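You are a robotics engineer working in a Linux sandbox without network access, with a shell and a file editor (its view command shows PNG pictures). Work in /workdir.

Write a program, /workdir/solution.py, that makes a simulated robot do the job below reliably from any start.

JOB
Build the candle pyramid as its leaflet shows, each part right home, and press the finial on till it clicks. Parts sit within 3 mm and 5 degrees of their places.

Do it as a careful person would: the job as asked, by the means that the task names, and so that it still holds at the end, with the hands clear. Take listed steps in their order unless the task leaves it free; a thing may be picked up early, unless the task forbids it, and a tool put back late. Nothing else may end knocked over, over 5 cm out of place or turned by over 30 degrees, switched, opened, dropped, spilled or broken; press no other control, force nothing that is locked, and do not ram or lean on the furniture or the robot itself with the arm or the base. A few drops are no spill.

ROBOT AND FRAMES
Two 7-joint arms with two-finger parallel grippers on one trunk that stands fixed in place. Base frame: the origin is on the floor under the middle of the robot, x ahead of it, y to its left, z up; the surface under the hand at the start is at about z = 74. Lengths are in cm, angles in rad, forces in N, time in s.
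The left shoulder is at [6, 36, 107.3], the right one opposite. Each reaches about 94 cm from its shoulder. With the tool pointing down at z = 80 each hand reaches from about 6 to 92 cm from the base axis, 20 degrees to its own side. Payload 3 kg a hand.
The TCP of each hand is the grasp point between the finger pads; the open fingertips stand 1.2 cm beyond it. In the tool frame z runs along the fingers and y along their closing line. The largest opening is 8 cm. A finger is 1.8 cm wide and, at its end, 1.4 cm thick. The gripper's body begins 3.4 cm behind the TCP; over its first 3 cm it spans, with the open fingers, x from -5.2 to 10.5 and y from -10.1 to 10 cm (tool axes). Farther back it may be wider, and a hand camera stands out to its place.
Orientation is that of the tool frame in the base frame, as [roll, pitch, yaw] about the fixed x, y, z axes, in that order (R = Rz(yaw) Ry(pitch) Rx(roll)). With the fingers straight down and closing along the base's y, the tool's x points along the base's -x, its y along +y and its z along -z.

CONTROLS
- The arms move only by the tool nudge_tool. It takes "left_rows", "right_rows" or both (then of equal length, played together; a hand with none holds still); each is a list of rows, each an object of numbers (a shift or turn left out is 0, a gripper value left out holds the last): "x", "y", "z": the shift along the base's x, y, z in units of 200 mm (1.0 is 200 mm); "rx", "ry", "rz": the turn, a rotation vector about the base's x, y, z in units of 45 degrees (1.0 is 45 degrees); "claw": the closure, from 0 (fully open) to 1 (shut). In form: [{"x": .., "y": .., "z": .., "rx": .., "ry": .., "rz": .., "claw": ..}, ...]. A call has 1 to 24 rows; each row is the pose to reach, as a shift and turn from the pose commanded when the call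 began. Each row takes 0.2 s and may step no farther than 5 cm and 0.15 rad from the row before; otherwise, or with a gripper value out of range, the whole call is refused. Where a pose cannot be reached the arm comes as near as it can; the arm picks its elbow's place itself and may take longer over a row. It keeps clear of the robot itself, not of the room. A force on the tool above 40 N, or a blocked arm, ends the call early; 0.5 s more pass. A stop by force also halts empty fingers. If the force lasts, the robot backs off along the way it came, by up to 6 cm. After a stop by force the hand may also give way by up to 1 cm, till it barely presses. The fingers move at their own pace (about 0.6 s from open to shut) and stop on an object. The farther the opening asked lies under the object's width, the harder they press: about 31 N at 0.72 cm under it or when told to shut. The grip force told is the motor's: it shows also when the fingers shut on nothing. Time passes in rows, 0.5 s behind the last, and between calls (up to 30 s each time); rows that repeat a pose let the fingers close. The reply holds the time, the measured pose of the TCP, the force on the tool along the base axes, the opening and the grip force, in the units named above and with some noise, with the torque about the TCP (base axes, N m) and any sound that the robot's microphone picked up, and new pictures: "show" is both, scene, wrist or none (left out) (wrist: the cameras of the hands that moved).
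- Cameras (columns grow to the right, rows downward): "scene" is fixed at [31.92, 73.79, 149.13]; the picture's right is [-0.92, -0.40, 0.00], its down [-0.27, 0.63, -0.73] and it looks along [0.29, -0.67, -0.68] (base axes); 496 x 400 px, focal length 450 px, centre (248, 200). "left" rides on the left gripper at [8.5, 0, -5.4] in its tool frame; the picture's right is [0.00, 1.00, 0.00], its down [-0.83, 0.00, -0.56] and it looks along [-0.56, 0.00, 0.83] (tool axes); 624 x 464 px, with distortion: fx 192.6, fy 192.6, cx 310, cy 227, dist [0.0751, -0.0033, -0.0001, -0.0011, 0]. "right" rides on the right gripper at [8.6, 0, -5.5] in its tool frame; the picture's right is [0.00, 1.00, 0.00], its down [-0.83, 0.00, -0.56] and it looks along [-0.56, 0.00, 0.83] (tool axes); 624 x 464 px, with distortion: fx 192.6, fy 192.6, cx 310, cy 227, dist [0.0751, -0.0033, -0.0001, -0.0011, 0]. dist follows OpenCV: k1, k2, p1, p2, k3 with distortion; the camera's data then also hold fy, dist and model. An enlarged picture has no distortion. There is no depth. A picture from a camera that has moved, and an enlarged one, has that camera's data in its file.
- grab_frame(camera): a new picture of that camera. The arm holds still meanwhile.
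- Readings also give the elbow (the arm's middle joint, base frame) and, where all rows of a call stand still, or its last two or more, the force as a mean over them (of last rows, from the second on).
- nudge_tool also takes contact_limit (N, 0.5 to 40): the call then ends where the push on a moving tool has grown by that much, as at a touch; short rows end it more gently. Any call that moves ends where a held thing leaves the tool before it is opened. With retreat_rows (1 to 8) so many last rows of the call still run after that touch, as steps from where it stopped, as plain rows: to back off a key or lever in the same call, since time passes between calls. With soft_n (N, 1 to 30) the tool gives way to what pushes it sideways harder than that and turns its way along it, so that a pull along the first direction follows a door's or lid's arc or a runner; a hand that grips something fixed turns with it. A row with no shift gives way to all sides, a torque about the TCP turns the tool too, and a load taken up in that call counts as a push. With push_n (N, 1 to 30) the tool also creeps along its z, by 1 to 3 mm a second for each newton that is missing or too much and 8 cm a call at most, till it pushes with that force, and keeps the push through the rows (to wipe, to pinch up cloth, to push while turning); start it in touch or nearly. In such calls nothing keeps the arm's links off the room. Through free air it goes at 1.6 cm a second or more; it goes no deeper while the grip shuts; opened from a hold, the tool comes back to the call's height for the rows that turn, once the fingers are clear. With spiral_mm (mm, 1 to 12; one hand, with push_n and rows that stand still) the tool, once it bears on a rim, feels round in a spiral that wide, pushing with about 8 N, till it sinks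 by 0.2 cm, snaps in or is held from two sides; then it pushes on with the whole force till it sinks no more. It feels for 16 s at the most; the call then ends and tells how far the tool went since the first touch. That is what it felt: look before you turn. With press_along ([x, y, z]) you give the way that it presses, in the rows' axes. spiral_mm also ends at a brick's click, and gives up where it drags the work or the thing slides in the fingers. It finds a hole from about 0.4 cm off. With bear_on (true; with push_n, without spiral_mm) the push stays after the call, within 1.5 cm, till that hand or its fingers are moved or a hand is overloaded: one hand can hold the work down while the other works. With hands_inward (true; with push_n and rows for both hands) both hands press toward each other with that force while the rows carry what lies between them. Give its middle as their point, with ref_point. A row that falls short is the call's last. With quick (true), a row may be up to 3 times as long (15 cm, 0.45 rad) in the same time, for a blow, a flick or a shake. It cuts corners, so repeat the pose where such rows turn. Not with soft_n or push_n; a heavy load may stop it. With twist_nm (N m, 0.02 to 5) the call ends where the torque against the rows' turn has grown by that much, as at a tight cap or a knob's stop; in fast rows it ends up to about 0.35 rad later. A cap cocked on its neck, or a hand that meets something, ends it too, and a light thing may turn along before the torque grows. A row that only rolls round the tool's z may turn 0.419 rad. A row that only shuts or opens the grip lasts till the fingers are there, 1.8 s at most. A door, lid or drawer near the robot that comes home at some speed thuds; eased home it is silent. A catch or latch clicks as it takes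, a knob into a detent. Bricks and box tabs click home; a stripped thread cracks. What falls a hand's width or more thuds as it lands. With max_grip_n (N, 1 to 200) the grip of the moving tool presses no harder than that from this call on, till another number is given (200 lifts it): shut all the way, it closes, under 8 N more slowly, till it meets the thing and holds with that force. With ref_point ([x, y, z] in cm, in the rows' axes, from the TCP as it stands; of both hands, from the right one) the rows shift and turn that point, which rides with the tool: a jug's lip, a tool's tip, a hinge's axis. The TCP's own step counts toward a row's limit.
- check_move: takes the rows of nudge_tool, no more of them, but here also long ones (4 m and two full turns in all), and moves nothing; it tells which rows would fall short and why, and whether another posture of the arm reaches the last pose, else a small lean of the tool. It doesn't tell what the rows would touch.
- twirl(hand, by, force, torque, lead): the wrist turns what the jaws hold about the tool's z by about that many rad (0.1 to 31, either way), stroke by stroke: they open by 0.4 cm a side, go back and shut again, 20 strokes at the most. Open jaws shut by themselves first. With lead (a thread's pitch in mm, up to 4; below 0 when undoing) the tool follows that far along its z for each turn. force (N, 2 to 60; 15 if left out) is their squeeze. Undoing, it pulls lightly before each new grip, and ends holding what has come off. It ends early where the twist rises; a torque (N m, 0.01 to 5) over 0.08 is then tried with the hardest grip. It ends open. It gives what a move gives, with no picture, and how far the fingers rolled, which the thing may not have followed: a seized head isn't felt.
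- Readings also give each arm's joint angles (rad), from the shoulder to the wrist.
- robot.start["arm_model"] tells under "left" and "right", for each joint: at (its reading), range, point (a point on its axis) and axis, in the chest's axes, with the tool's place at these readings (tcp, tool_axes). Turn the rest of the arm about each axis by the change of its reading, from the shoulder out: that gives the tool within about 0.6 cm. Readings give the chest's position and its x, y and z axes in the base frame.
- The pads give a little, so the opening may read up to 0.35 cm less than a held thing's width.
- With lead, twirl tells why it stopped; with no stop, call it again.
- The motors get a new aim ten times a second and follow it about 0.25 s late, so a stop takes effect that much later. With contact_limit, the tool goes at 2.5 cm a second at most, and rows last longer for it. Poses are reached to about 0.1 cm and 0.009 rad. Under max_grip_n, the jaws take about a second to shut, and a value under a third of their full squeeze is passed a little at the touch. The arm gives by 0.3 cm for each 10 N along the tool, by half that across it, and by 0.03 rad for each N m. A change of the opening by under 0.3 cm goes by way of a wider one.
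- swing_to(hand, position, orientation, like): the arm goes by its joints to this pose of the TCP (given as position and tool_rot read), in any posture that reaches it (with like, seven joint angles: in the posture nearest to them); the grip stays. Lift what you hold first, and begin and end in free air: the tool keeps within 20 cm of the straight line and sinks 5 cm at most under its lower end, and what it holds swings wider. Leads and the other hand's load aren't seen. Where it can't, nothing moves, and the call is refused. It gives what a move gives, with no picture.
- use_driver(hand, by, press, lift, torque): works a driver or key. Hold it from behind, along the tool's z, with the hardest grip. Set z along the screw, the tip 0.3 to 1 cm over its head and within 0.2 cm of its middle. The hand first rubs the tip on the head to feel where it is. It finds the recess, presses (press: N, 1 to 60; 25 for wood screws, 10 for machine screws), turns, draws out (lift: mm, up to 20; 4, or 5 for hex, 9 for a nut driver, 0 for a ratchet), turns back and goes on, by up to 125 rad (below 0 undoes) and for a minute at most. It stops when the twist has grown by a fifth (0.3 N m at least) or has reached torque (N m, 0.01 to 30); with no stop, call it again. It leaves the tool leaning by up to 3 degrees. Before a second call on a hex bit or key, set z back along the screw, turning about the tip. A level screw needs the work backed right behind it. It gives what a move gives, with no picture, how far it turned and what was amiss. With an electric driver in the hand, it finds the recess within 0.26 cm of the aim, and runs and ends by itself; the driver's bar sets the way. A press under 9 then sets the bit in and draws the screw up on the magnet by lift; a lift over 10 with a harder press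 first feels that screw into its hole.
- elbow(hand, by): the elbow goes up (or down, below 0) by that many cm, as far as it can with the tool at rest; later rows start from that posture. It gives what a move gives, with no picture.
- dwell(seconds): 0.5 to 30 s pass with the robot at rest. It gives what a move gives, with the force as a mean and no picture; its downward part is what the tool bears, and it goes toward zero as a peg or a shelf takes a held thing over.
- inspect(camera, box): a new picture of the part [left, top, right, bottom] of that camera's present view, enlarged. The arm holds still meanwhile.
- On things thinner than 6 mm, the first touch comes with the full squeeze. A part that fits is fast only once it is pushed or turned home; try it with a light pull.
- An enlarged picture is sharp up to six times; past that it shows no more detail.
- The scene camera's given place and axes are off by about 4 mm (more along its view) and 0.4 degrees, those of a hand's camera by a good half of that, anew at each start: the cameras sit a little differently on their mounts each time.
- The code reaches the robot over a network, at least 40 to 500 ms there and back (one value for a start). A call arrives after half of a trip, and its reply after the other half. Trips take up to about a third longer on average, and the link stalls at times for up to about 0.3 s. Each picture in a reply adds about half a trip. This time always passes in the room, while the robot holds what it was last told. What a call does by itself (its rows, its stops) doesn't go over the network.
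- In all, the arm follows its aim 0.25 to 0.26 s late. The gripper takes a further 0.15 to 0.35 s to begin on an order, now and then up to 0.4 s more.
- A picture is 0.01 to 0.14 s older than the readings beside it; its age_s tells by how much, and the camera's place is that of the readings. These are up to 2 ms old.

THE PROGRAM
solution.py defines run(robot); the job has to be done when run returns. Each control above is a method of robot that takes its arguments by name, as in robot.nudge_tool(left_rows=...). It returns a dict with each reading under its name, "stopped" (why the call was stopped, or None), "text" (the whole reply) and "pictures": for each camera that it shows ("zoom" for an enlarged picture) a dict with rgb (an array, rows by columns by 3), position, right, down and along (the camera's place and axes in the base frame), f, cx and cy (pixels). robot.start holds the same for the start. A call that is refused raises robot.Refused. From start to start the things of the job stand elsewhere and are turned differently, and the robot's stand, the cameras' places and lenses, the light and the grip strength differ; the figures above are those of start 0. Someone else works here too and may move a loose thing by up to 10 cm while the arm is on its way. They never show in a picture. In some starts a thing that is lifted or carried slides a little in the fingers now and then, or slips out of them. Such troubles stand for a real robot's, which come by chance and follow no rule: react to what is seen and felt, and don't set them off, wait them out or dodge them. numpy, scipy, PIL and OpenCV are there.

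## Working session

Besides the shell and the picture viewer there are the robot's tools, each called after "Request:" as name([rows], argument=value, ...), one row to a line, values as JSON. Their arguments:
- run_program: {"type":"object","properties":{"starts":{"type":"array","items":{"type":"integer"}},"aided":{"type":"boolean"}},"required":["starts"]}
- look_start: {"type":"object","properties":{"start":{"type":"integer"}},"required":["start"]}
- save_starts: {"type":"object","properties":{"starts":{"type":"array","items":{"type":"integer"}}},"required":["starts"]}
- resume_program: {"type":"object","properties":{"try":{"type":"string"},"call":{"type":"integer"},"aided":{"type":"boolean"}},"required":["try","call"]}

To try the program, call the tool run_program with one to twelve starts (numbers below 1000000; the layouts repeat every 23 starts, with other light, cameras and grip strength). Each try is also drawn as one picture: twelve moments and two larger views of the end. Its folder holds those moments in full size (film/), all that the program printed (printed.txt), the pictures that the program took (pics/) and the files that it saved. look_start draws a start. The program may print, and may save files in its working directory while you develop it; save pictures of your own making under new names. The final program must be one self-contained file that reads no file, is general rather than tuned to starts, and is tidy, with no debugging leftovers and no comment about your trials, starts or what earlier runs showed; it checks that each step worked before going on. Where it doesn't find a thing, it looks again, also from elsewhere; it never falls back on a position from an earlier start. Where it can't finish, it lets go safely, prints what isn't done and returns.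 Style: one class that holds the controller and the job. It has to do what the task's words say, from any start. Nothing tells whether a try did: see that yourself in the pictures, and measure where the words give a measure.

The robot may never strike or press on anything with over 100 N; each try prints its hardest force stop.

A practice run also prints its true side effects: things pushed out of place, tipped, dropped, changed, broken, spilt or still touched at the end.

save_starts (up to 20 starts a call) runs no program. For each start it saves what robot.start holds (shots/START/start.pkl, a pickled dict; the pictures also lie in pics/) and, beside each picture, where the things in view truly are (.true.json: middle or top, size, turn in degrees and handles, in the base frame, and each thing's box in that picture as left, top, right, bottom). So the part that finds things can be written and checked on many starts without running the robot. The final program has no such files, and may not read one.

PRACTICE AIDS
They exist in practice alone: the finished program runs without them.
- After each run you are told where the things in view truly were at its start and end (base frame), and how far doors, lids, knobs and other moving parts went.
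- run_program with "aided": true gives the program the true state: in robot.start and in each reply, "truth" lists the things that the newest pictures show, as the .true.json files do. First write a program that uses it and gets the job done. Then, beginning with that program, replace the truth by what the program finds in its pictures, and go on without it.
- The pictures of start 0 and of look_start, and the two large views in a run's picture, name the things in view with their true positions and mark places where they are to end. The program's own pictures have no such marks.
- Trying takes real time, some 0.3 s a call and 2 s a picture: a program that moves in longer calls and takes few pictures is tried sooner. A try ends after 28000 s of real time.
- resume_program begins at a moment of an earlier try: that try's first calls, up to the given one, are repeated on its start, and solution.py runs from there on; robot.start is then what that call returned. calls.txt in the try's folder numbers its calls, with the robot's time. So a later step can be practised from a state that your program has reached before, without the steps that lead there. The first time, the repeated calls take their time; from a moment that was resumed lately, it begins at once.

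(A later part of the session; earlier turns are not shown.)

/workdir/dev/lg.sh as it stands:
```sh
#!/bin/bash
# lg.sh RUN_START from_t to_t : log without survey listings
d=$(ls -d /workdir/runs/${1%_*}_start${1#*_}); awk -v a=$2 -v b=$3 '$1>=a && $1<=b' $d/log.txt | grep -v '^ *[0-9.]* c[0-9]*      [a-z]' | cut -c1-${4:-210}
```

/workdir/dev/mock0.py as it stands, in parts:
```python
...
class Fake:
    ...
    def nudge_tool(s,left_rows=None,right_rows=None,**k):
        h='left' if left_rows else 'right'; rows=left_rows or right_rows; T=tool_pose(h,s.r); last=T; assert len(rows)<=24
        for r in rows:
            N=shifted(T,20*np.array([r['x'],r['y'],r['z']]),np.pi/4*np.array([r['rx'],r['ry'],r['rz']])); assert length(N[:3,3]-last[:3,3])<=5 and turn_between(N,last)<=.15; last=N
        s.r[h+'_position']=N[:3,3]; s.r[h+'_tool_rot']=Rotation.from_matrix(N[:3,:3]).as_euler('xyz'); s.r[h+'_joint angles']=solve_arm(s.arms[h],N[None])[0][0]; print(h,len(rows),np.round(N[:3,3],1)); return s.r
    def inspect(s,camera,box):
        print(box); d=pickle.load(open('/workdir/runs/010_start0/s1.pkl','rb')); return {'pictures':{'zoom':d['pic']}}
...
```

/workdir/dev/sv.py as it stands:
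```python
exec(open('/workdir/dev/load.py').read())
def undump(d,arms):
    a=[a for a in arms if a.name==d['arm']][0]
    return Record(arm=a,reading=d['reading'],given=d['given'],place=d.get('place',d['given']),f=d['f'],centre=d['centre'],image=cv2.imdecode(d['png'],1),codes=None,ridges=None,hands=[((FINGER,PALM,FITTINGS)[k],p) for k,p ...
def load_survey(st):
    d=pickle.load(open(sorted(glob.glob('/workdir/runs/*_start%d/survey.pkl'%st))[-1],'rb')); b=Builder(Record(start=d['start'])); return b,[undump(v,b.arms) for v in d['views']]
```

```bash
cd /workdir && dev/lg.sh 017_1 1328 1345 200; echo ...; dev/lg.sh 017_1 1520 1592 200 | grep -v 'fit#.* OK'; echo ...; dev/lg.sh 017_2 1204 1242 170 | grep -v 'fit#.* OK'
```

```text
1328.8 c819    bring () rest [ 0.1  -0.05 -0.  ] 0.3 deg
1332.9 c820    cmd r 15 {'contact_limit': 5} (60.56 4.33 81.65 | 179.1 0.2 -120.3) F [0.2, 0.6, -0.5] w 1.31 21.4 TOUCH 15 
1332.9 c820    bring (0.14, inf) rest [ 0.04 -0.01  0.34] 0.3 deg
1334.4 c821    cmd r 2 {} (60.55 4.32 81.64 | 179.1 0.3 -120.3) F [1.2, -0.8, 0.5] w 2.99 0.1
1337.2 c824   fit#288 base loose OK ['0.52/0.58'] [0.6  0.56] d [-0.34  0.06 -0.  ] [ 0.  -0.  -1.6] (66.82 9.82 74.06 | -0.2 0.1 88.3)
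1337.2 c824   fit#289 candle loose FAILED ['0.07/0.25', '0.28/0.38', '0.20/0.30'] [0.29 0.21] d [0. 0. 0.] [0. 0. 0.] (60.06 4.49 76.43 | -0.2 0.0 59.6)
1337.2 c824 TROUBLE RuntimeError('the candle is not where it was expected')
1340.6 c825 SURVEY
1343.1 c826    travel left (51.36 19.50 106.92 | 179.9 -0.3 128.3) [-0.1 -0.2  0.5  2.3  0.1  1.1 -0.6] planned [ 0.3 -0.2  0.   2.3  0.   1.  -0.6]
...
1520.4 c928    travel right (51.52 -42.62 107.06 | 180.0 0.0 -128.7) [ 0.  -0.3 -0.2  2.4 -0.   1.  -1. ] planned [-0.1 -0.3 -0.1  2.4 -0.   1.  -1. ]
1520.4 c929 stock#393 missing []
1520.4 c929     cal (-0.01 -0.02 -0.30 | -0.2 0.2 -0.2) [0. 0. 0.] [-0.03  0.08  0.  ]
1520.4 c929     cal (-0.12 0.10 -0.24 | -0.2 0.0 0.3) [ 0.03  0.04 -0.02] [-0.06  0.02  0.02]
1520.4 c929 FETCH vane left cost 17.5 seat None aside grip (2.50 0.00 1.38 | 180.0 0.0 180.0) goal (57.28 45.04 75.92 | -16.0 8.0 -45.0) cpu 143
1531.7 c930    travel left (67.20 -8.86 85.00 | 167.0 -3.4 93.2) [ 0.2  1.   0.7  1.3 -1.   1.  -0.4] planned [ 0.7  0.9  0.   1.4 -0.3  0.8 -0.7]
1541.7 c937    cmd l 2 {} (66.75 -9.01 78.13 | 166.1 -2.6 93.0) F [-2.9, -0.8, 0.8] w 1.2 34.9
1543.6 c939 LAY_DOWN vane left cost 9.6 seat None aside grip (2.55 -0.06 1.44 | 179.8 1.2 -179.6) goal (57.28 45.04 75.92 | -16.0 8.0 -45.0) cpu 144
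1552.6 c941    travel left (59.48 43.43 79.91 | -164.0 -7.2 135.4) [-0.9  0.8  0.8  2.  -0.5  1.  -0.6] planned [-0.1  0.6 -0.   2.   0.1  0.9 -1. ]
1553.8 c942    bring () rest [ 0.02 -0.1  -0.06] 0.5 deg
1555.9 c943    cmd l 13 {'contact_limit': 5} (59.48 43.32 77.59 | -164.1 -7.2 135.4) F [-0.2, -0.6, 0.3] w 1.12 34.3 TOUCH 7 (
1555.9 c943    bring (0.2,) rest [ 0.04 -0.02  1.66] 0.5 deg
1557.3 c944    cmd l 2 {} (59.48 43.32 77.59 | -164.1 -7.2 135.4) F [0.6, -1.5, -0.1] w 2.34 0.1
1564.5 c947 SURVEY
1569.1 c949    travel left (56.61 12.34 107.03 | 179.8 -0.2 -128.5) [-0.6  0.1  1.   2.  -0.1  1.1  1.4] planned [0.4 0.  0.1 2.  0.  1.1 1.3]
1572.1 c951    travel left (78.47 11.81 106.89 | -179.9 0.1 -128.4) [-0.   0.9  0.7  0.8 -0.5  1.5  1.4] planned [ 0.3  0.8  0.   0.9 -0.   1.5  1.2]
1574.8 c953    travel left (80.63 38.27 106.93 | -179.8 0.1 -128.5) [-0.4  0.8  0.8  1.  -0.5  1.5  1.1] planned [-0.   0.7 -0.   1.1  0.   1.4  0.9]
1578.4 c956    travel left (56.81 42.55 107.00 | -179.8 0.3 -128.5) [-1.1 -0.2  0.9  2.2  0.2  1.1  0.7] planned [-0.1 -0.1 -0.   2.2 -0.   1.   0.8]
1583.3 c958    travel right (56.64 -19.73 107.00 | -179.9 0.1 128.5) [ 0.1 -0.   0.2  2.1  0.   1.1  1.2] planned [ 0.3 -0.   0.   2.1 -0.   1.1  1.2]
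1586.2 c960    travel right (81.21 -17.90 106.88 | 179.9 -0.3 128.5) [ 0.2  0.9  0.2  0.7 -0.1  1.6  1.2] planned [ 0.2  0.9 -0.   0.7  0.   1.5  1.1]
1589.0 c962    travel right (80.66 -45.61 107.03 | -180.0 0.1 128.6) [-0.2  0.7  0.1  1.  -0.1  1.4  0.8] planned [-0.1  0.7 -0.   1.   0.   1.4  0.8]
...
1206.2 c723    cmd r 15 {'contact_limit': 5} (71.19 3.92 81.68 | -179.6 -0.8 -19.3) F [0.7, 0.3, 0.5] w 1.29 22.7 TOUCH 15 
1206.2 c723    bring (0.14, inf) rest [0.03 0.02 0.38] 0.7 deg
1207.6 c724    cmd r 2 {} (71.20 3.88 81.63 | -179.6 -0.8 -19.3) F [-0.7, -1.4, 0.5] w 3.0 0.0
1210.4 c727   fit#274 candle loose FAILED ['0.06/0.21', '0.27/0.34', '0.16/0.28'] [0.28 0.14] d [0. 0. 0.] [0. 0. 0.] (71.47 4.21 76.48 | 0.1 -0.1 160.7)
1210.4 c727 TROUBLE RuntimeError('the candle is not where it was expected')
1216.2 c729 SURVEY
1222.1 c730    travel right (45.97 -42.00 105.96 | -179.8 0.4 179.9) [ 0.5 -0.5 -0.6  2.5 -0.3  1.1  0.1] planned [-0.1 -0.4 -0.1  2.5 -0.   1.  -0.1]
1229.2 c732    travel left (56.63 12.44 107.14 | -179.8 -0.2 -128.6) [ 0.2  0.   0.3  2.  -0.   1.1  1.3] planned [0.4 0.  0.  2.  0.  1.1 1.3]
1229.2 c732    travel left (56.63 12.44 107.14 | -179.8 -0.2 -128.6) [ 0.2  0.   0.3  2.  -0.   1.1  1.3] planned [0.4 0.  0.  2.  0.  1.1 1.3]
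1232.2 c734    travel left (78.45 11.74 106.93 | 179.9 0.1 -128.7) [ 0.2  0.8  0.2  0.9 -0.1  1.5  1.3] planned [ 0.3  0.8  0.   0.8 -0.   1.5  1.2]
1235.0 c736    travel left (80.72 38.44 107.02 | -179.9 -0.1 -128.4) [-0.1  0.7  0.1  1.  -0.1  1.4  0.9] planned [-0.   0.7 -0.   1.   0.   1.4  0.9]
1237.4 c738    travel left (56.62 42.40 106.99 | 179.9 0.1 -128.2) [-0.3 -0.1  0.1  2.2  0.   1.   0.8] planned [-0.1 -0.1 -0.   2.2 -0.   1.1  0.8]
1240.9 c740    cmd r 8 {} (56.70 -19.61 106.96 | 179.9 -0.1 128.2) F [0.1, -0.2, 0.5] w 7.96 0.1 heard: thud
1240.9 c740    travel right (56.70 -19.61 106.96 | 179.9 -0.1 128.2) [ 0.6 -0.  -0.3  2.1 -0.   1.1  1.2] planned [ 0.3 -0.   0.   2.1  0.   1.1  1.2]
```

```bash
cd /workdir && for s in 1 2 3 4 13 14 15 16; do echo "== $s $(grep -m1 '     base' runs/017_start$s/log.txt | cut -c14-)"; grep -m2 ' cal ' runs/017_start$s/log.txt | cut -c14-; done; grep -c elbow runs/017_start14/calls.txt; grep elbow runs/017_start14/calls.txt | head -3; head -5 runs/017_start14/calls.txt | cut -c1-200; dev/lg.sh 017_2 215 226 200;  dev/lg.sh 017_15 210 226 200
```

```text
== 1    base None (67.19 9.62 73.97 | 0.0 0.1 88.8)
  cal (-0.01 -0.02 -0.30 | -0.2 0.2 -0.2) [0. 0. 0.] [-0.03  0.08  0.  ]
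  cal (-0.12 0.10 -0.24 | -0.2 0.0 0.3) [ 0.03  0.04 -0.02] [-0.06  0.02  0.02]
== 2    base None (64.69 9.32 74.01 | -0.1 0.1 10.5)
  cal (-0.03 -0.04 -0.21 | 0.1 -0.1 0.0) [0. 0. 0.] [0.05 0.14 0.15]
  cal (0.14 0.03 -0.33 | -0.4 -0.1 -0.2) [0.03 0.06 0.  ] [-0.01 -0.03  0.01]
== 3    base None (66.19 6.25 74.13 | 0.7 1.0 97.3)
  cal (0.33 0.10 -0.30 | -0.5 0.1 -0.1) [0. 0. 0.] [ 0.02 -0.1   0.08]
  cal (-0.12 0.25 0.47 | 0.2 -0.2 0.0) [ 0.   -0.02  0.  ] [ 0.03 -0.02  0.09]
== 4    base None (70.32 8.76 74.00 | -0.0 -0.0 93.6)
  cal (-0.07 -0.28 0.03 | -0.2 0.0 0.1) [0. 0. 0.] [-0.1  -0.04 -0.04]
  cal (-0.13 -0.04 -0.10 | -0.3 0.1 -0.2) [-0.02 -0.01  0.01] [-0.02 -0.01 -0.03]
== 13    base None (65.57 -3.66 73.98 | -0.0 0.0 89.4)
  cal (0.23 0.05 0.40 | 0.1 0.0 0.1) [0. 0. 0.] [ 0.06 -0.05  0.04]
  cal (-0.03 -0.04 -0.11 | 0.2 0.4 -0.1) [ 0.05 -0.04 -0.01] [ 0.   -0.    0.06]
== 14    base None (66.06 4.93 74.06 | 0.1 -0.0 90.0)
  cal (0.23 0.13 0.20 | -0.0 0.0 -0.1) [0. 0. 0.] [-0.09 -0.21 -0.18]
  cal (0.05 0.17 -0.08 | 0.0 0.1 0.1) [-0.   -0.07 -0.02] [-0.03  0.01 -0.09]
== 15    base None (66.05 0.07 74.04 | 0.0 -0.1 90.0)
  cal (0.05 0.13 0.32 | -0.3 -0.0 0.0) [0. 0. 0.] [0.05 0.12 0.08]
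  cal (-0.15 0.12 -0.31 | -0.0 -0.1 -0.1) [0.01 0.08 0.03] [-0.04  0.   -0.02]
== 16    base None (64.35 6.43 74.01 | 0.1 0.1 -7.1)
  cal (0.01 -0.07 0.42 | -0.0 -0.0 0.1) [0. 0. 0.] [0.07 0.02 0.01]
  cal (-0.09 -0.26 -0.25 | -0.3 -0.0 0.1) [ 0.    0.06 -0.06] [ 0.06 -0.07  0.2 ]
8
68 147.1 s elbow
98 209.8 s elbow
134 287.5 s elbow
1 1.6 s nudge_tool
2 1.9 s inspect
3 4.8 s nudge_tool
4 5.0 s inspect
5 8.0 s nudge_tool
 220.2 c118    cmd l 2 {} (69.56 40.27 77.64 | -180.0 39.7 140.0) F [-0.4, 0.6, 0.1] w 2.69 25.9
 222.0 c119 TROUBLE RuntimeError('the acorn slipped out of the fingers')
 210.7 c104    bring () rest [-0.03 -0.08  0.03] 0.9 deg
 210.7 c106   fit#48 turntable seated OK ['0.60/0.62'] [0.59 0.66] d [0.01 0.03 0.01] [-0.1 -0.1  0.2] (66.05 0.11 76.46 | 0.0 -0.0 14.5)
 210.7 c106   fit#49 toadstool held OK ['0.49/0.60'] [0.58 0.64] d [-0.02  0.01 -0.03] [ 1.4 -0.1 -0. ] (63.20 2.87 78.94 | 0.2 0.6 -91.2)
 212.7 c107    bring () rest [ 0.02 -0.07 -0.04] 0.6 deg
 216.3 c108    cmd l 13 {'contact_limit': 5} (63.28 3.30 80.98 | -178.4 37.4 89.8) F [0.3, -0.3, 0.8] w 2.77 27.3 TOUCH 13 
 216.3 c108    bring (0.14, inf) rest [ 0.04 -0.    0.27] 0.6 deg
 217.8 c109    cmd l 2 {} (63.28 3.30 80.98 | -178.4 37.3 89.8) F [-0.2, 0.0, 0.4] w 4.23 0.1
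 220.8 c112   fit#50 turntable seated OK ['0.65/0.67'] [0.67 0.67] d [ 0.04 -0.   -0.01] [ 0.1 -0.  -8.8] (66.09 0.11 76.44 | 0.1 -0.0 5.7)
 220.8 c112   fit#51 toadstool loose OK ['0.45/0.54', '0.44/0.54'] [0.55 0.54] d [-0.47 -0.34  0.05] [ 0.7 -0.2  1.7] (63.29 3.02 77.27 | 0.2 0.8 -89.4)
 220.8 c112   NOTE toadstool None off [0. 0. 0.] 0.0 deg
 220.8 c112 FETCH toadstool left cost 3.2 seat 0  grip (-0.22 0.00 3.53 | 180.0 38.0 180.0) goal (63.76 3.36 77.22 | 0.0 0.1 -84.3) cpu 41
 225.9 c113    travel left (63.37 3.19 99.22 | -179.9 37.0 91.1) [-0.1  0.4  0.6  1.9  0.6  0.7 -1.6] planned [ 0.3  0.3  0.1  1.9  0.8  0.8 -1.7]
 225.9 c114   fit#52 toadstool loose OK ['0.51/0.63'] [0.63] d [-0.   -0.07 -0.03] [0.3 0.2 0.4] (63.29 2.95 77.24 | 0.0 1.0 -89.0)
```

```bash
cd /workdir && for s in 1 2 3; do echo "== $s"; grep -E 'cmd .* TOUCH|cmd . 2 \{\}|candle loose FAILED|candle held' runs/017_start$s/log.txt | awk '/cmd/ {for(i=1;i<=NF;i++) if($i=="w") { if ($(i+1)<1.6 && $(i+1)>1.15) printf "%s%s%s ", $4, $(i+1), ($0 ~ /TOUCH/ ? "t" : "")}} /FAILED/ {printf "FAILED(%s) ", $1}' | fold -w 220; echo; done; dev/lg.sh 017_1 1300 1329 170; grep -E 'acorn' runs/017_start2/log.txt | awk '$1>200 && $1<260' | cut -c1-170
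```

```text
== 1
l1.33 l1.33t l1.33t l1.33 l1.33t l1.32 l1.32t l1.34 l1.34t l1.33 l1.33t l1.32 l1.32t l1.33 l1.33t l1.33t l1.33t l1.31 l1.32t l1.36 l1.36t l1.33 l1.33t l1.32 l1.32t l1.32 l1.32t l1.36 l1.36t l1.32 l1.32t l1.33 l1.33t l1.3
6 l1.36t l1.33 l1.33t l1.31 l1.31t l1.28 l1.28t l1.34 l1.34t r1.31 r1.31t r1.29 r1.29t r1.34 r1.33t r1.27 r1.27t r1.3 r1.31t FAILED(1337.2) FAILED(1367.2) l1.32 l1.32t l1.32t l1.32t l1.32t l1.31t l1.2 FAILED(1592.5) FAIL
ED(1592.5) FAILED(1631.0) FAILED(1872.1) 
== 2
l1.29 l1.29t l1.31 l1.31t l1.32 l1.32t r1.34 r1.34t l1.34 l1.34t l1.34 l1.33t l1.34 l1.34t l1.33 l1.33t l1.33 l1.33t l1.33 l1.33t l1.32 l1.32t l1.32 l1.32t l1.3 l1.3t l1.33 l1.33t l1.3 l1.3t l1.29 l1.29t l1.33 l1.32t l1.
32 l1.32t l1.29 l1.29t l1.33 l1.32t r1.28 r1.29t FAILED(1210.4) FAILED(1251.2) l1.34 l1.34t r1.34 r1.34t l1.31 l1.31t l1.32 l1.31t l1.31 l1.31t l1.3 l1.3t l1.28 l1.28t l1.32 l1.31t l1.3 l1.3t l1.31 l1.31t l1.31 l1.31t l1
.34 l1.33t l1.32 l1.32t l1.32 l1.32t l1.35 l1.32t l1.3 l1.3t l1.31 l1.31t l1.3 l1.3t l1.31 l1.31t l1.32 l1.32t l1.32 l1.32t l1.3 l1.29t l1.33 l1.33t l1.33 l1.32t l1.35 l1.35t l1.34 l1.34t l1.27 l1.27t l1.32 l1.32t l1.33 
l1.33t l1.31 l1.31t l1.33 l1.33t l1.3 l1.29t l1.32 l1.3t l1.33 l1.33t l1.3 
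== 3
l1.31 l1.31t l1.31t l1.31t l1.31t l1.31t r1.34 r1.33t r1.33t r1.33t l1.36 l1.36t l1.34 l1.34t l1.34 l1.34t l1.33 l1.33t l1.33 l1.33t l1.36 l1.29t l1.35 l1.34t l1.34 l1.34t l1.34 l1.34t l1.33 l1.33t l1.35 l1.35t l1.31 l1.
31t l1.34 l1.34t l1.31 l1.3t l1.31 l1.31t l1.33 l1.33t l1.31 l1.31t l1.34 l1.34t l1.35 l1.35t l1.3 l1.3t l1.33 l1.33t l1.31 l1.31t l1.31 l1.31t l1.31t l1.35 l1.35t l1.33 l1.33t FAILED(1405.3) FAILED(1442.2) l1.35 l1.35t 
l1.33 l1.33t l1.35 l1.35t l1.33 l1.3t l1.3 l1.3t l1.32 l1.32t l1.36 l1.36t l1.35t l1.3 l1.3t l1.3t r1.29 r1.29t l1.33 l1.33t FAILED(1874.3) FAILED(1908.7) 
1304.1 c799    travel right (60.46 4.38 90.61 | 179.2 0.2 -2.4) [ 2.9 -1.2 -1.8  1.6 -1.2  1.4 -1.9] planned [ 0.6  0.6  0.   1.7 -0.   0.9 -2.4]
1304.1 c800   fit#281 candle loose OK ['0.66/0.79'] [0.79] d [-0.1   0.01  0.01] [0.4 0.6 0.4] (60.43 4.25 76.86 | 0.6 0.7 57.9)
1308.5 c803   fit#282 candle loose OK ['0.73/0.86'] [0.86] d [0.05 0.02 0.01] [ 0.1 -1.2  0.2] (60.48 4.27 76.86 | -0.3 0.0 58.1)
1314.2 c806    cmd r 2 {} (60.42 4.26 81.66 | 179.9 -0.2 -1.9) F [0.3, -0.3, -0.2] w 1.3 20.9
1316.1 c808   fit#283 candle held OK ['0.64/0.75'] [0.75] d [ 0.3   0.02 -0.02] [ 0.4 -4.2  0. ] (60.80 4.34 80.30 | -0.5 4.4 178.1)
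1316.1 c808 SEAT candle right cost 0.0 seat 1  grip (-0.01 -0.02 4.83 | 179.4 4.2 180.0) goal (60.57 4.23 76.43 | -0.3 0.0 60.0) cpu 117
1322.2 c810    travel right (60.53 4.23 88.26 | 179.6 4.2 -119.8) [ 2.8 -1.1 -1.9  1.7 -1.1  1.1  0.2] planned [ 0.6  0.6  0.   1.8  0.   0.7 -0.4]
1322.2 c810    post left True [-23.  38.  33.] [-0.4 -0.4  0.3  2.5  0.1  1.  -0.3]
1322.2 c812   fit#284 candle held OK ['0.57/0.61'] [0.73 0.48] d [0.2  0.14 0.06] [ 2.9 -2.3 -0. ] (60.73 4.38 83.49 | -0.8 -3.6 60.2)
1322.2 c814   fit#285 base loose OK ['0.53/0.57'] [0.56 0.58] d [-0.01  0.    0.01] [ 0.  0. -0.] (67.16 9.75 74.05 | -0.2 0.2 89.9)
1324.4 c815    bring () rest [ 0.07  0.02 -0.03] 0.6 deg
1327.4 c816    bring () rest [ 0.05 -0.03 -0.07] 0.3 deg
1327.4 c818   fit#286 base loose OK ['0.50/0.56'] [0.56 0.55] d [0.   0.01 0.  ] [ 0. -0.  0.] (67.17 9.76 74.06 | -0.2 0.2 89.9)
1327.4 c818   fit#287 candle held OK ['0.64/0.69'] [0.67 0.71] d [ 0.04  0.01 -0.4 ] [ 0.2 -0.3 -0.1] (60.64 4.23 77.97 | -0.5 -0.1 59.6)
1328.8 c819    bring () rest [ 0.1  -0.05 -0.  ] 0.3 deg
 202.1 c110 FETCH acorn left cost 6.5 seat 0  grip (-0.22 0.00 2.73 | 180.0 38.0 180.0) goal (64.01 13.26 77.15 | 0.3 -0.6 -110.6) cpu 42
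 209.4 c112   fit#52 acorn loose OK ['0.59/0.63'] [0.63] d [0.07 0.06 0.06] [0.6 0.1 0.7] (69.85 40.06 74.87 | 0.2 0.2 17.8)
 214.7 c115   fit#53 acorn loose OK ['0.55/0.61'] [0.61] d [-0.02  0.01  0.  ] [-1.  -1.4  2.3] (69.83 40.07 74.87 | -1.2 -0.8 20.1)
 222.0 c119 TROUBLE RuntimeError('the acorn slipped out of the fingers')
 250.8 c137      acorn None (70.00 40.01 74.83 | -0.3 -0.6 0.2)
 250.8 c137 FETCH acorn left cost 7.5 seat 0  grip (0.29 0.00 2.65 | 180.0 -55.0 180.0) goal (64.04 13.25 77.15 | 0.1 -0.0 129.1) cpu 49
```

```bash
cd /workdir && sed -n '722,727p' runs/017_start2/calls.txt && cat > solution.py <<'E'
import numpy as np
def run(robot):
    def show(tag,r):
        print(tag,r['t'],r['right_position'],r['right_force'],r['right_torque'],r['right_width'],r['right_gripper_force'],[l for l in r['text'].split('\n') if 'heard' in l or 'stopped' in l])
    def pic(): robot.inspect(camera='right',box=[200,190,424,356])
    def claw(w,n=2,**k): return robot.nudge_tool(right_rows=[dict(claw=1-w/8)]*n,**k)
    show('start',robot.start); pic()
    show('open',claw(3.0)); pic(); show('dwell',robot.dwell(seconds=2))
    show('close',claw(.84)); pic()
    show('open',claw(3.0)); pic(); show('dwell',robot.dwell(seconds=2))
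    show('lift',robot.nudge_tool(right_rows=[dict(z=.025*k) for k in range(1,11)])); pic()
    robot.grab_frame(camera='left')
E
```

```text
722 1202.4 s nudge_tool
723 1206.2 s nudge_tool
724 1207.6 s nudge_tool
725 1210.4 s nudge_tool
726 1210.6 s inspect
727 1210.8 s inspect
```

Request:
resume_program(try="017_start2", call=723)

```text
start 2: the program ran to its end; ended at 1220 s after 12 calls; force stops 0; side effects: none; picture: runs/018_start2/film.png
truly, at the start (base frame, cm): pyramid base middle [64.7, 9.3, 76.6], turned -169.0 degrees; turntable middle [93.3, 25.8, 82.5], turned 150.0 degrees; wooden fir tree middle [45.1, 31.9, 77.0], turned 121.0 degrees; wooden toadstool middle [64.5, 38.1, 77.2], turned 115.0 degrees; wooden acorn middle [69.8, 40.0, 77.5], turned -37.0 degrees; candle middle [76.0, 46.0, 78.1], turned -90.0 degrees; candle middle [76.0, 40.5, 78.1], turned -90.0 degrees; candle middle [76.0, 35.0, 78.1], turned -90.0 degrees; candle middle [76.0, 29.5, 78.1], turned -90.0 degrees; turned pillar middle [63.5, 29.5, 81.9], turned -90.0 degrees; turned pillar middle [69.5, 29.5, 81.9], turned -90.0 degrees; bridge bar middle [72.9, -32.9, 75.3], turned 143.0 degrees; vane hub middle [54.7, -36.3, 74.9], turned 50.0 degrees; vane middle [51.0, -12.5, 76.7], turned -90.0 degrees; vane middle [56.2, -12.5, 76.7], turned -90.0 degrees; vane middle [61.4, -12.5, 76.7], turned -90.0 degrees
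truly, at the end (base frame, cm): pyramid base middle [64.7, 9.4, 76.6], turned -169.0 degrees; turntable middle [64.7, 9.3, 84.9], turned -52.0 degrees; wooden fir tree middle [61.6, 6.8, 80.2], turned -52.0 degrees; wooden toadstool middle [68.4, 7.9, 79.5], turned -12.0 degrees; wooden acorn middle [64.1, 13.3, 79.8], turned -58.0 degrees; candle middle [76.0, 46.0, 78.1], turned -90.0 degrees; candle middle [76.0, 40.5, 78.1], turned -90.0 degrees; candle middle [71.3, 3.9, 79.6], turned 25.0 degrees; candle middle [60.5, 1.8, 79.6], turned 160.0 degrees; turned pillar middle [63.5, 29.5, 81.9], turned -90.0 degrees; turned pillar middle [69.5, 29.5, 81.9], turned -90.0 degrees; bridge bar middle [72.9, -32.9, 75.3], turned 143.0 degrees; vane hub middle [54.7, -36.3, 74.9], turned 50.0 degrees; vane middle [51.0, -12.5, 76.7], turned -90.0 degrees; vane middle [56.2, -12.5, 76.7], turned -90.0 degrees; vane middle [61.4, -12.5, 76.7], turned -90.0 degrees
start 1206.2 [71.17, 3.9, 81.65] [0.2, -0.1, 0.7] [0.02, -0.01, -0.02] 1.3 22.5 ["stopped in row 15 (right hand): the force on the tool changed by as much as was asked; the commanded pose now lies on the row's line, as far along as the tool got"]
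open 1207.8 [71.17, 3.83, 81.63] [-0.3, -1.7, -0.3] [0.0, 0.0, 0.0] 3.0 0.0 []
dwell 1210.7 [71.17, 3.84, 81.64] [-0.2, -1.6, 0.3] [0.01, -0.02, -0.03] 3.0 0.0 []
close 1212.3 [71.16, 3.88, 81.66] [0.8, 0.6, 0.1] [0.01, -0.02, 0.01] 1.3 29.1 []
open 1214.0 [71.16, 3.88, 81.66] [-0.5, -0.6, -0.1] [-0.02, 0.0, 0.01] 3.01 0.0 []
dwell 1217.0 [71.16, 3.88, 81.66] [0.3, 1.2, 0.2] [-0.01, -0.05, 0.0] 3.01 0.1 []
lift 1219.7 [71.03, 3.89, 86.65] [0.6, -0.3, 0.3] [0.01, 0.01, 0.02] 3.01 0.1 []
```

```bash
cd /workdir; ls runs/018_start2/pics | tail -8; python - <<'E'
import glob,cv2,numpy as np
fs=sorted(glob.glob('runs/018_start2/pics/*.png'))[-6:]
ims=[cv2.resize(cv2.imread(f),(520,387)) for f in fs]
while len(ims)<6: ims.append(ims[0]*0)
cv2.imwrite('/tmp/a.png',np.vstack([np.hstack(ims[:3]),np.hstack(ims[3:])]))
E
```

```text
785_zoom.json
785_zoom.png
787_zoom.json
787_zoom.png
790_zoom.json
790_zoom.png
791_left.json
791_left.png
```

View /tmp/a.png

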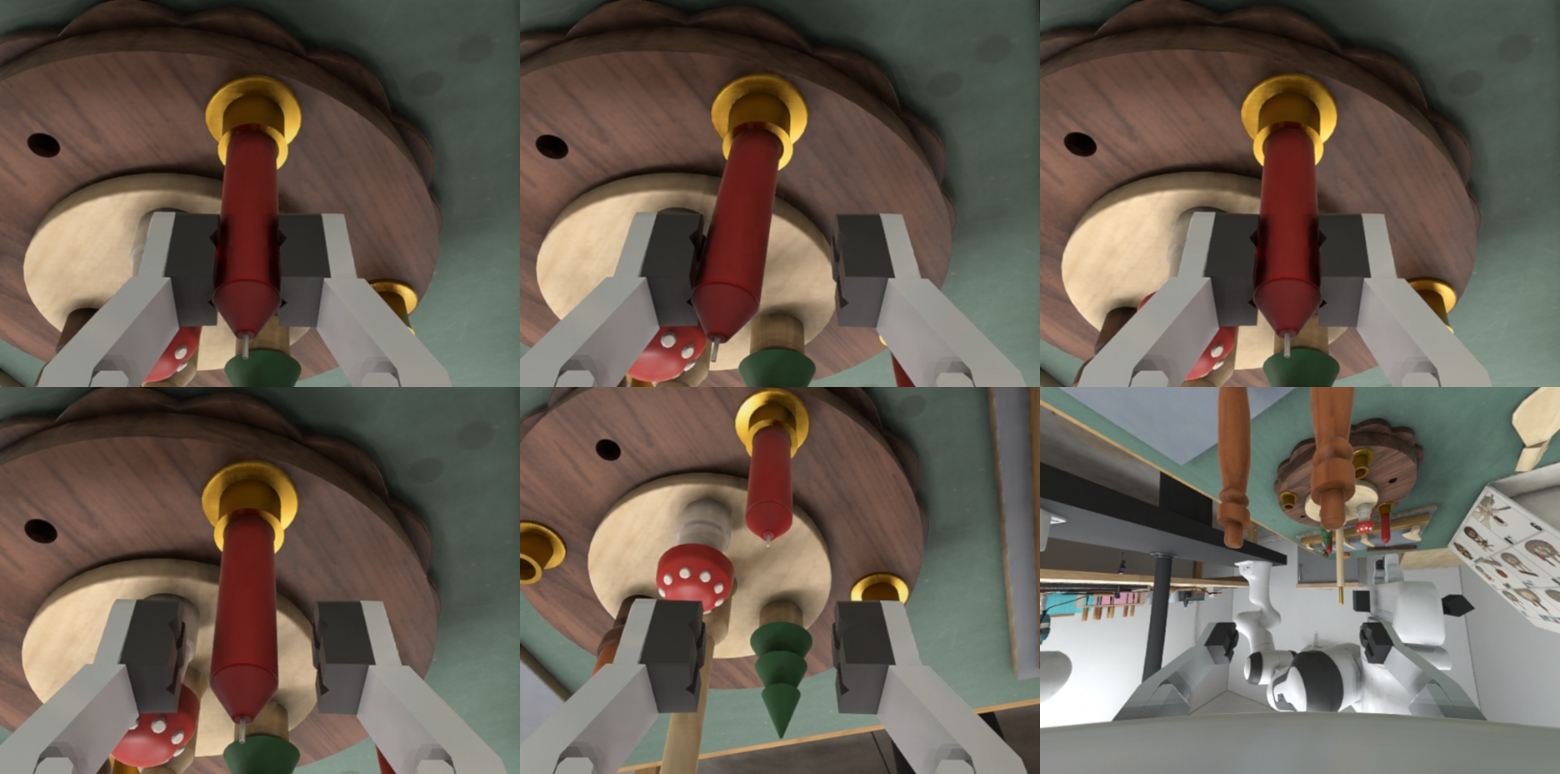

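```bash
cd /workdir; grep -B7 'slipped' runs/017_start14/log.txt | cut -c1-200; grep -B4 'fell short' runs/017_start14/log.txt | cut -c1-250 | head -3; for k in 2 3 4; do cp runs/017_start$k/lay1.pkl dev/lay$k.pkl; done; cat dev/t_take.py; cat dev/t_stock.py | head -40; ls runs/013_start12/ runs/010_start5 runs/011_start5 2>/dev/null
```

```text
2450.5 c1563   fit#574 candle loose OK ['0.69/0.76'] [0.73 0.8 ] d [ 0.   -0.04  0.44] [ 0.1 -0.1 -0.8] (72.66 10.34 76.98 | -0.1 0.1 179.3)
2450.5 c1563   NOTE candle None off [0. 0. 0.] 0.0 deg
2450.5 c1563 FETCH candle left cost 0.0 seat 2  grip (-0.00 0.00 4.75 | 180.0 0.0 180.0) goal (72.66 10.38 76.54 | -0.1 -0.0 -180.0) cpu 202
2453.7 c1564    travel left (72.74 10.32 89.15 | -179.7 0.0 -0.5) [-0.   0.8  0.5  1.5 -0.4  1.  -2.6] planned [ 0.3  0.7  0.   1.5 -0.   0.9 -2.8]
2453.7 c1565   fit#575 candle loose OK ['0.66/0.75'] [0.75] d [ 0.01 -0.01 -0.  ] [-0.  -0.6 -0.1] (72.66 10.34 76.98 | -0.1 0.7 179.1)
2458.2 c1568   fit#576 candle loose OK ['0.70/0.78'] [0.78] d [ 0.   -0.02 -0.04] [-0.  -0.5  0.5] (72.67 10.32 76.94 | -0.1 1.2 179.6)
2464.6 c1571    cmd l 2 {} (72.53 10.30 81.73 | -179.6 -1.5 -0.1) F [0.9, 0.8, -0.2] w 1.33 14.4
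2466.6 c1572 TROUBLE RuntimeError('the candle slipped out of the fingers')
 981.8 c577    cmd r 19 {} (74.60 -6.13 89.56 | 168.8 -4.2 -156.4) F [0.7, -0.2, 1.1] w 2.97 0.0 right hand out of reach, approached as far as the arm can: row 16 (row 16: joint 1 at its end (1 is at the shoulder); short by 0.9 cm and 0.052 rad)
 982.7 c578    cmd r 4 {} (74.35 -5.42 89.38 | 169.7 -4.3 -159.5) F [0.0, 0.3, 0.3] w 2.97 0.1 right hand out of reach, approached as far as the arm can: row 1 (row 1: joint 1 at its end (1 is at the shoulder); short by 0.6 cm and 0.035 rad)
 983.8 c579    cmd r 3 {} (73.84 -3.92 89.16 | 171.8 -2.9 -166.8) F [-0.2, -0.3, -0.4] w 2.97 0.1 right hand out of reach, approached as far as the arm can: row 2 (row 2: joint 1 at its end (1 is at the shoulder); short by 1.7 cm and 0.105 rad)
exec(open('/workdir/dev/mock.py').read().split("if __name__")[0])
def why(b,t):
    room=b.room(t); k=t.kind; g=grips_of(k); T=(t.place@k.aspects[:,None]@np.array([x.tool for x in g])).reshape(-1,4,4)
    T=T[(T[:,2,2]<.1)&(abs(T[:,2,1])<.55)]; f=ease_of(room.fingers,T,np.float32(finger_skin(k.opening)))>0; y=ease_of(room.body,T,BODY_SKIN)>0; o='n%d fing%d body%d both%d'%(len(T),f.sum(),y.sum(),(f&y).sum())
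    for a in b.arms:
        q,c=solve_arm(a,T); ik=np.isfinite(c); fr=headroom(room.arm,arm_balls(a,q))>0; o+=' | ik%d ik&f%d ik&y%d all%d arm%d'%(ik.sum(),(ik&f).sum(),(ik&y).sum(),(ik&f&y).sum(),(ik&f&y&fr).sum())
    return o
for st in map(int,sys.argv[1:]):
    b=Mock(Fake(st)); b.st=st; b.survey(); o=[]
    for t in b.all_of(*STEPS):
        room=b.room(t); g=grips_of(t.kind); c=handling(b.arms,room,t.kind,[t.place],g)[0][:,0]+[x.cost for x in g]
        if c.min()>6: o.append('%s %s L%.0f R%.0f '%(t.kind.name[:4],show(t.place),*c.min(1))+why(b,t))
    print(st,*o,sep='\n    ')
a=b.arms[0]; print(a.low,a.high,a.at); print(a.points,a.home)
exec(open('/workdir/dev/sv.py').read())
_jf=judged_fit; LOG=[]
def judged_fit(shape,*a,**k):
    f=_jf(shape,*a,**k); LOG.append((shape,f)); return f
def stock(st,verbose=True):
    b,vs=load_survey(st); near=vs[8:12]; vs=vs[:8]; t=time.process_time(); LOG.clear()
    for a in b.arms: a.tone=table_tone([v for v in vs if v.arm is a])
    mark_known(vs,[]); b.table=table_cells(vs,74); b.search(BASE,vs,b.table); base=b.things[0]
    base.place=calibrate(b.arms,vs,base.place); c0=[np.r_[a.correction[:3,3],100*turn_of(a.correction)] for a in b.arms]
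    b.take_stock(vs); t=time.process_time()-t
    o=[]
    for k in [BASE,VANE_TRAY,CANDLE_TRAY,LEAFLET]+STEPS:
        mine=[f for s,f in LOG if s is k.shape]; th=b.all_of(k)
        got=[f.score for f in mine if any(f.place is x.place for x in th)] or [max([f.score for f in mine],default=0)]
        false=[f.score for f in mine if all(length(moved(f.place,k.shape.middle)-moved(x.place,k.shape.middle))>1.5 for x in th)]
        o.append('%s%s %d/%d'%('!!!!' if b.missing(k) else '',k.name[:4],100*min(got),100*max(false,default=0)))
    print(st,'%.1fs'%t,*o,sep='|')
    if verbose:
        for v in near: v.place=shifted(v.given@v.arm.correction,v.arm.shift)
        B=calibrate(b.arms,vs+near,base.place)
        for a,c in zip(b.arms,c0): print('   ',c,np.r_[a.correction[:3,3],100*turn_of(a.correction)],a.shift,a.bias)
        print('   ',show(base.place),show(B),np.array(fit_shape(BASE.shape,B,vs+near,[],.1,FLAT).qualities))
    return b,vs
def top(b):
    h=b.heights(); im=cv2.applyColorMap(np.uint8(np.clip(np.sqrt((h-74).clip(0))*55,0,255)),cv2.COLORMAP_VIRIDIS); im[~b.table]//=2; im[b.clutter>74.3,2]=255
    return im[60:380][::-1,::-1]
if __name__=='__main__':
    ims=[]
    for st in map(int,sys.argv[2:]):
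        b,vs=stock(st,sys.argv[1]=='v'); ims.append(top(b)); pickle.dump(dict(things=[(t.kind.name,t.place) for t in b.things],clutter=b.clutter,table=b.table),open('/workdir/dev/lay%d.pkl'%(st%23),'wb'))
    while len(ims)%3: ims.append(ims[0]*0)
    cv2.imwrite('/tmp/a.png',np.vstack([np.hstack(ims[i:i+3]) for i in range(0,len(ims),3)]))
runs/010_start5:
calls.txt
film.png
leaf.pkl
leaf.png
printed.txt
s0.pkl
s0.png
s1.pkl
s1.png
s2.pkl
s2.png
s3.pkl
s3.png
solution.py

runs/013_start12/:
calls.txt
film.png
printed.txt
solution.py
survey.pkl
```

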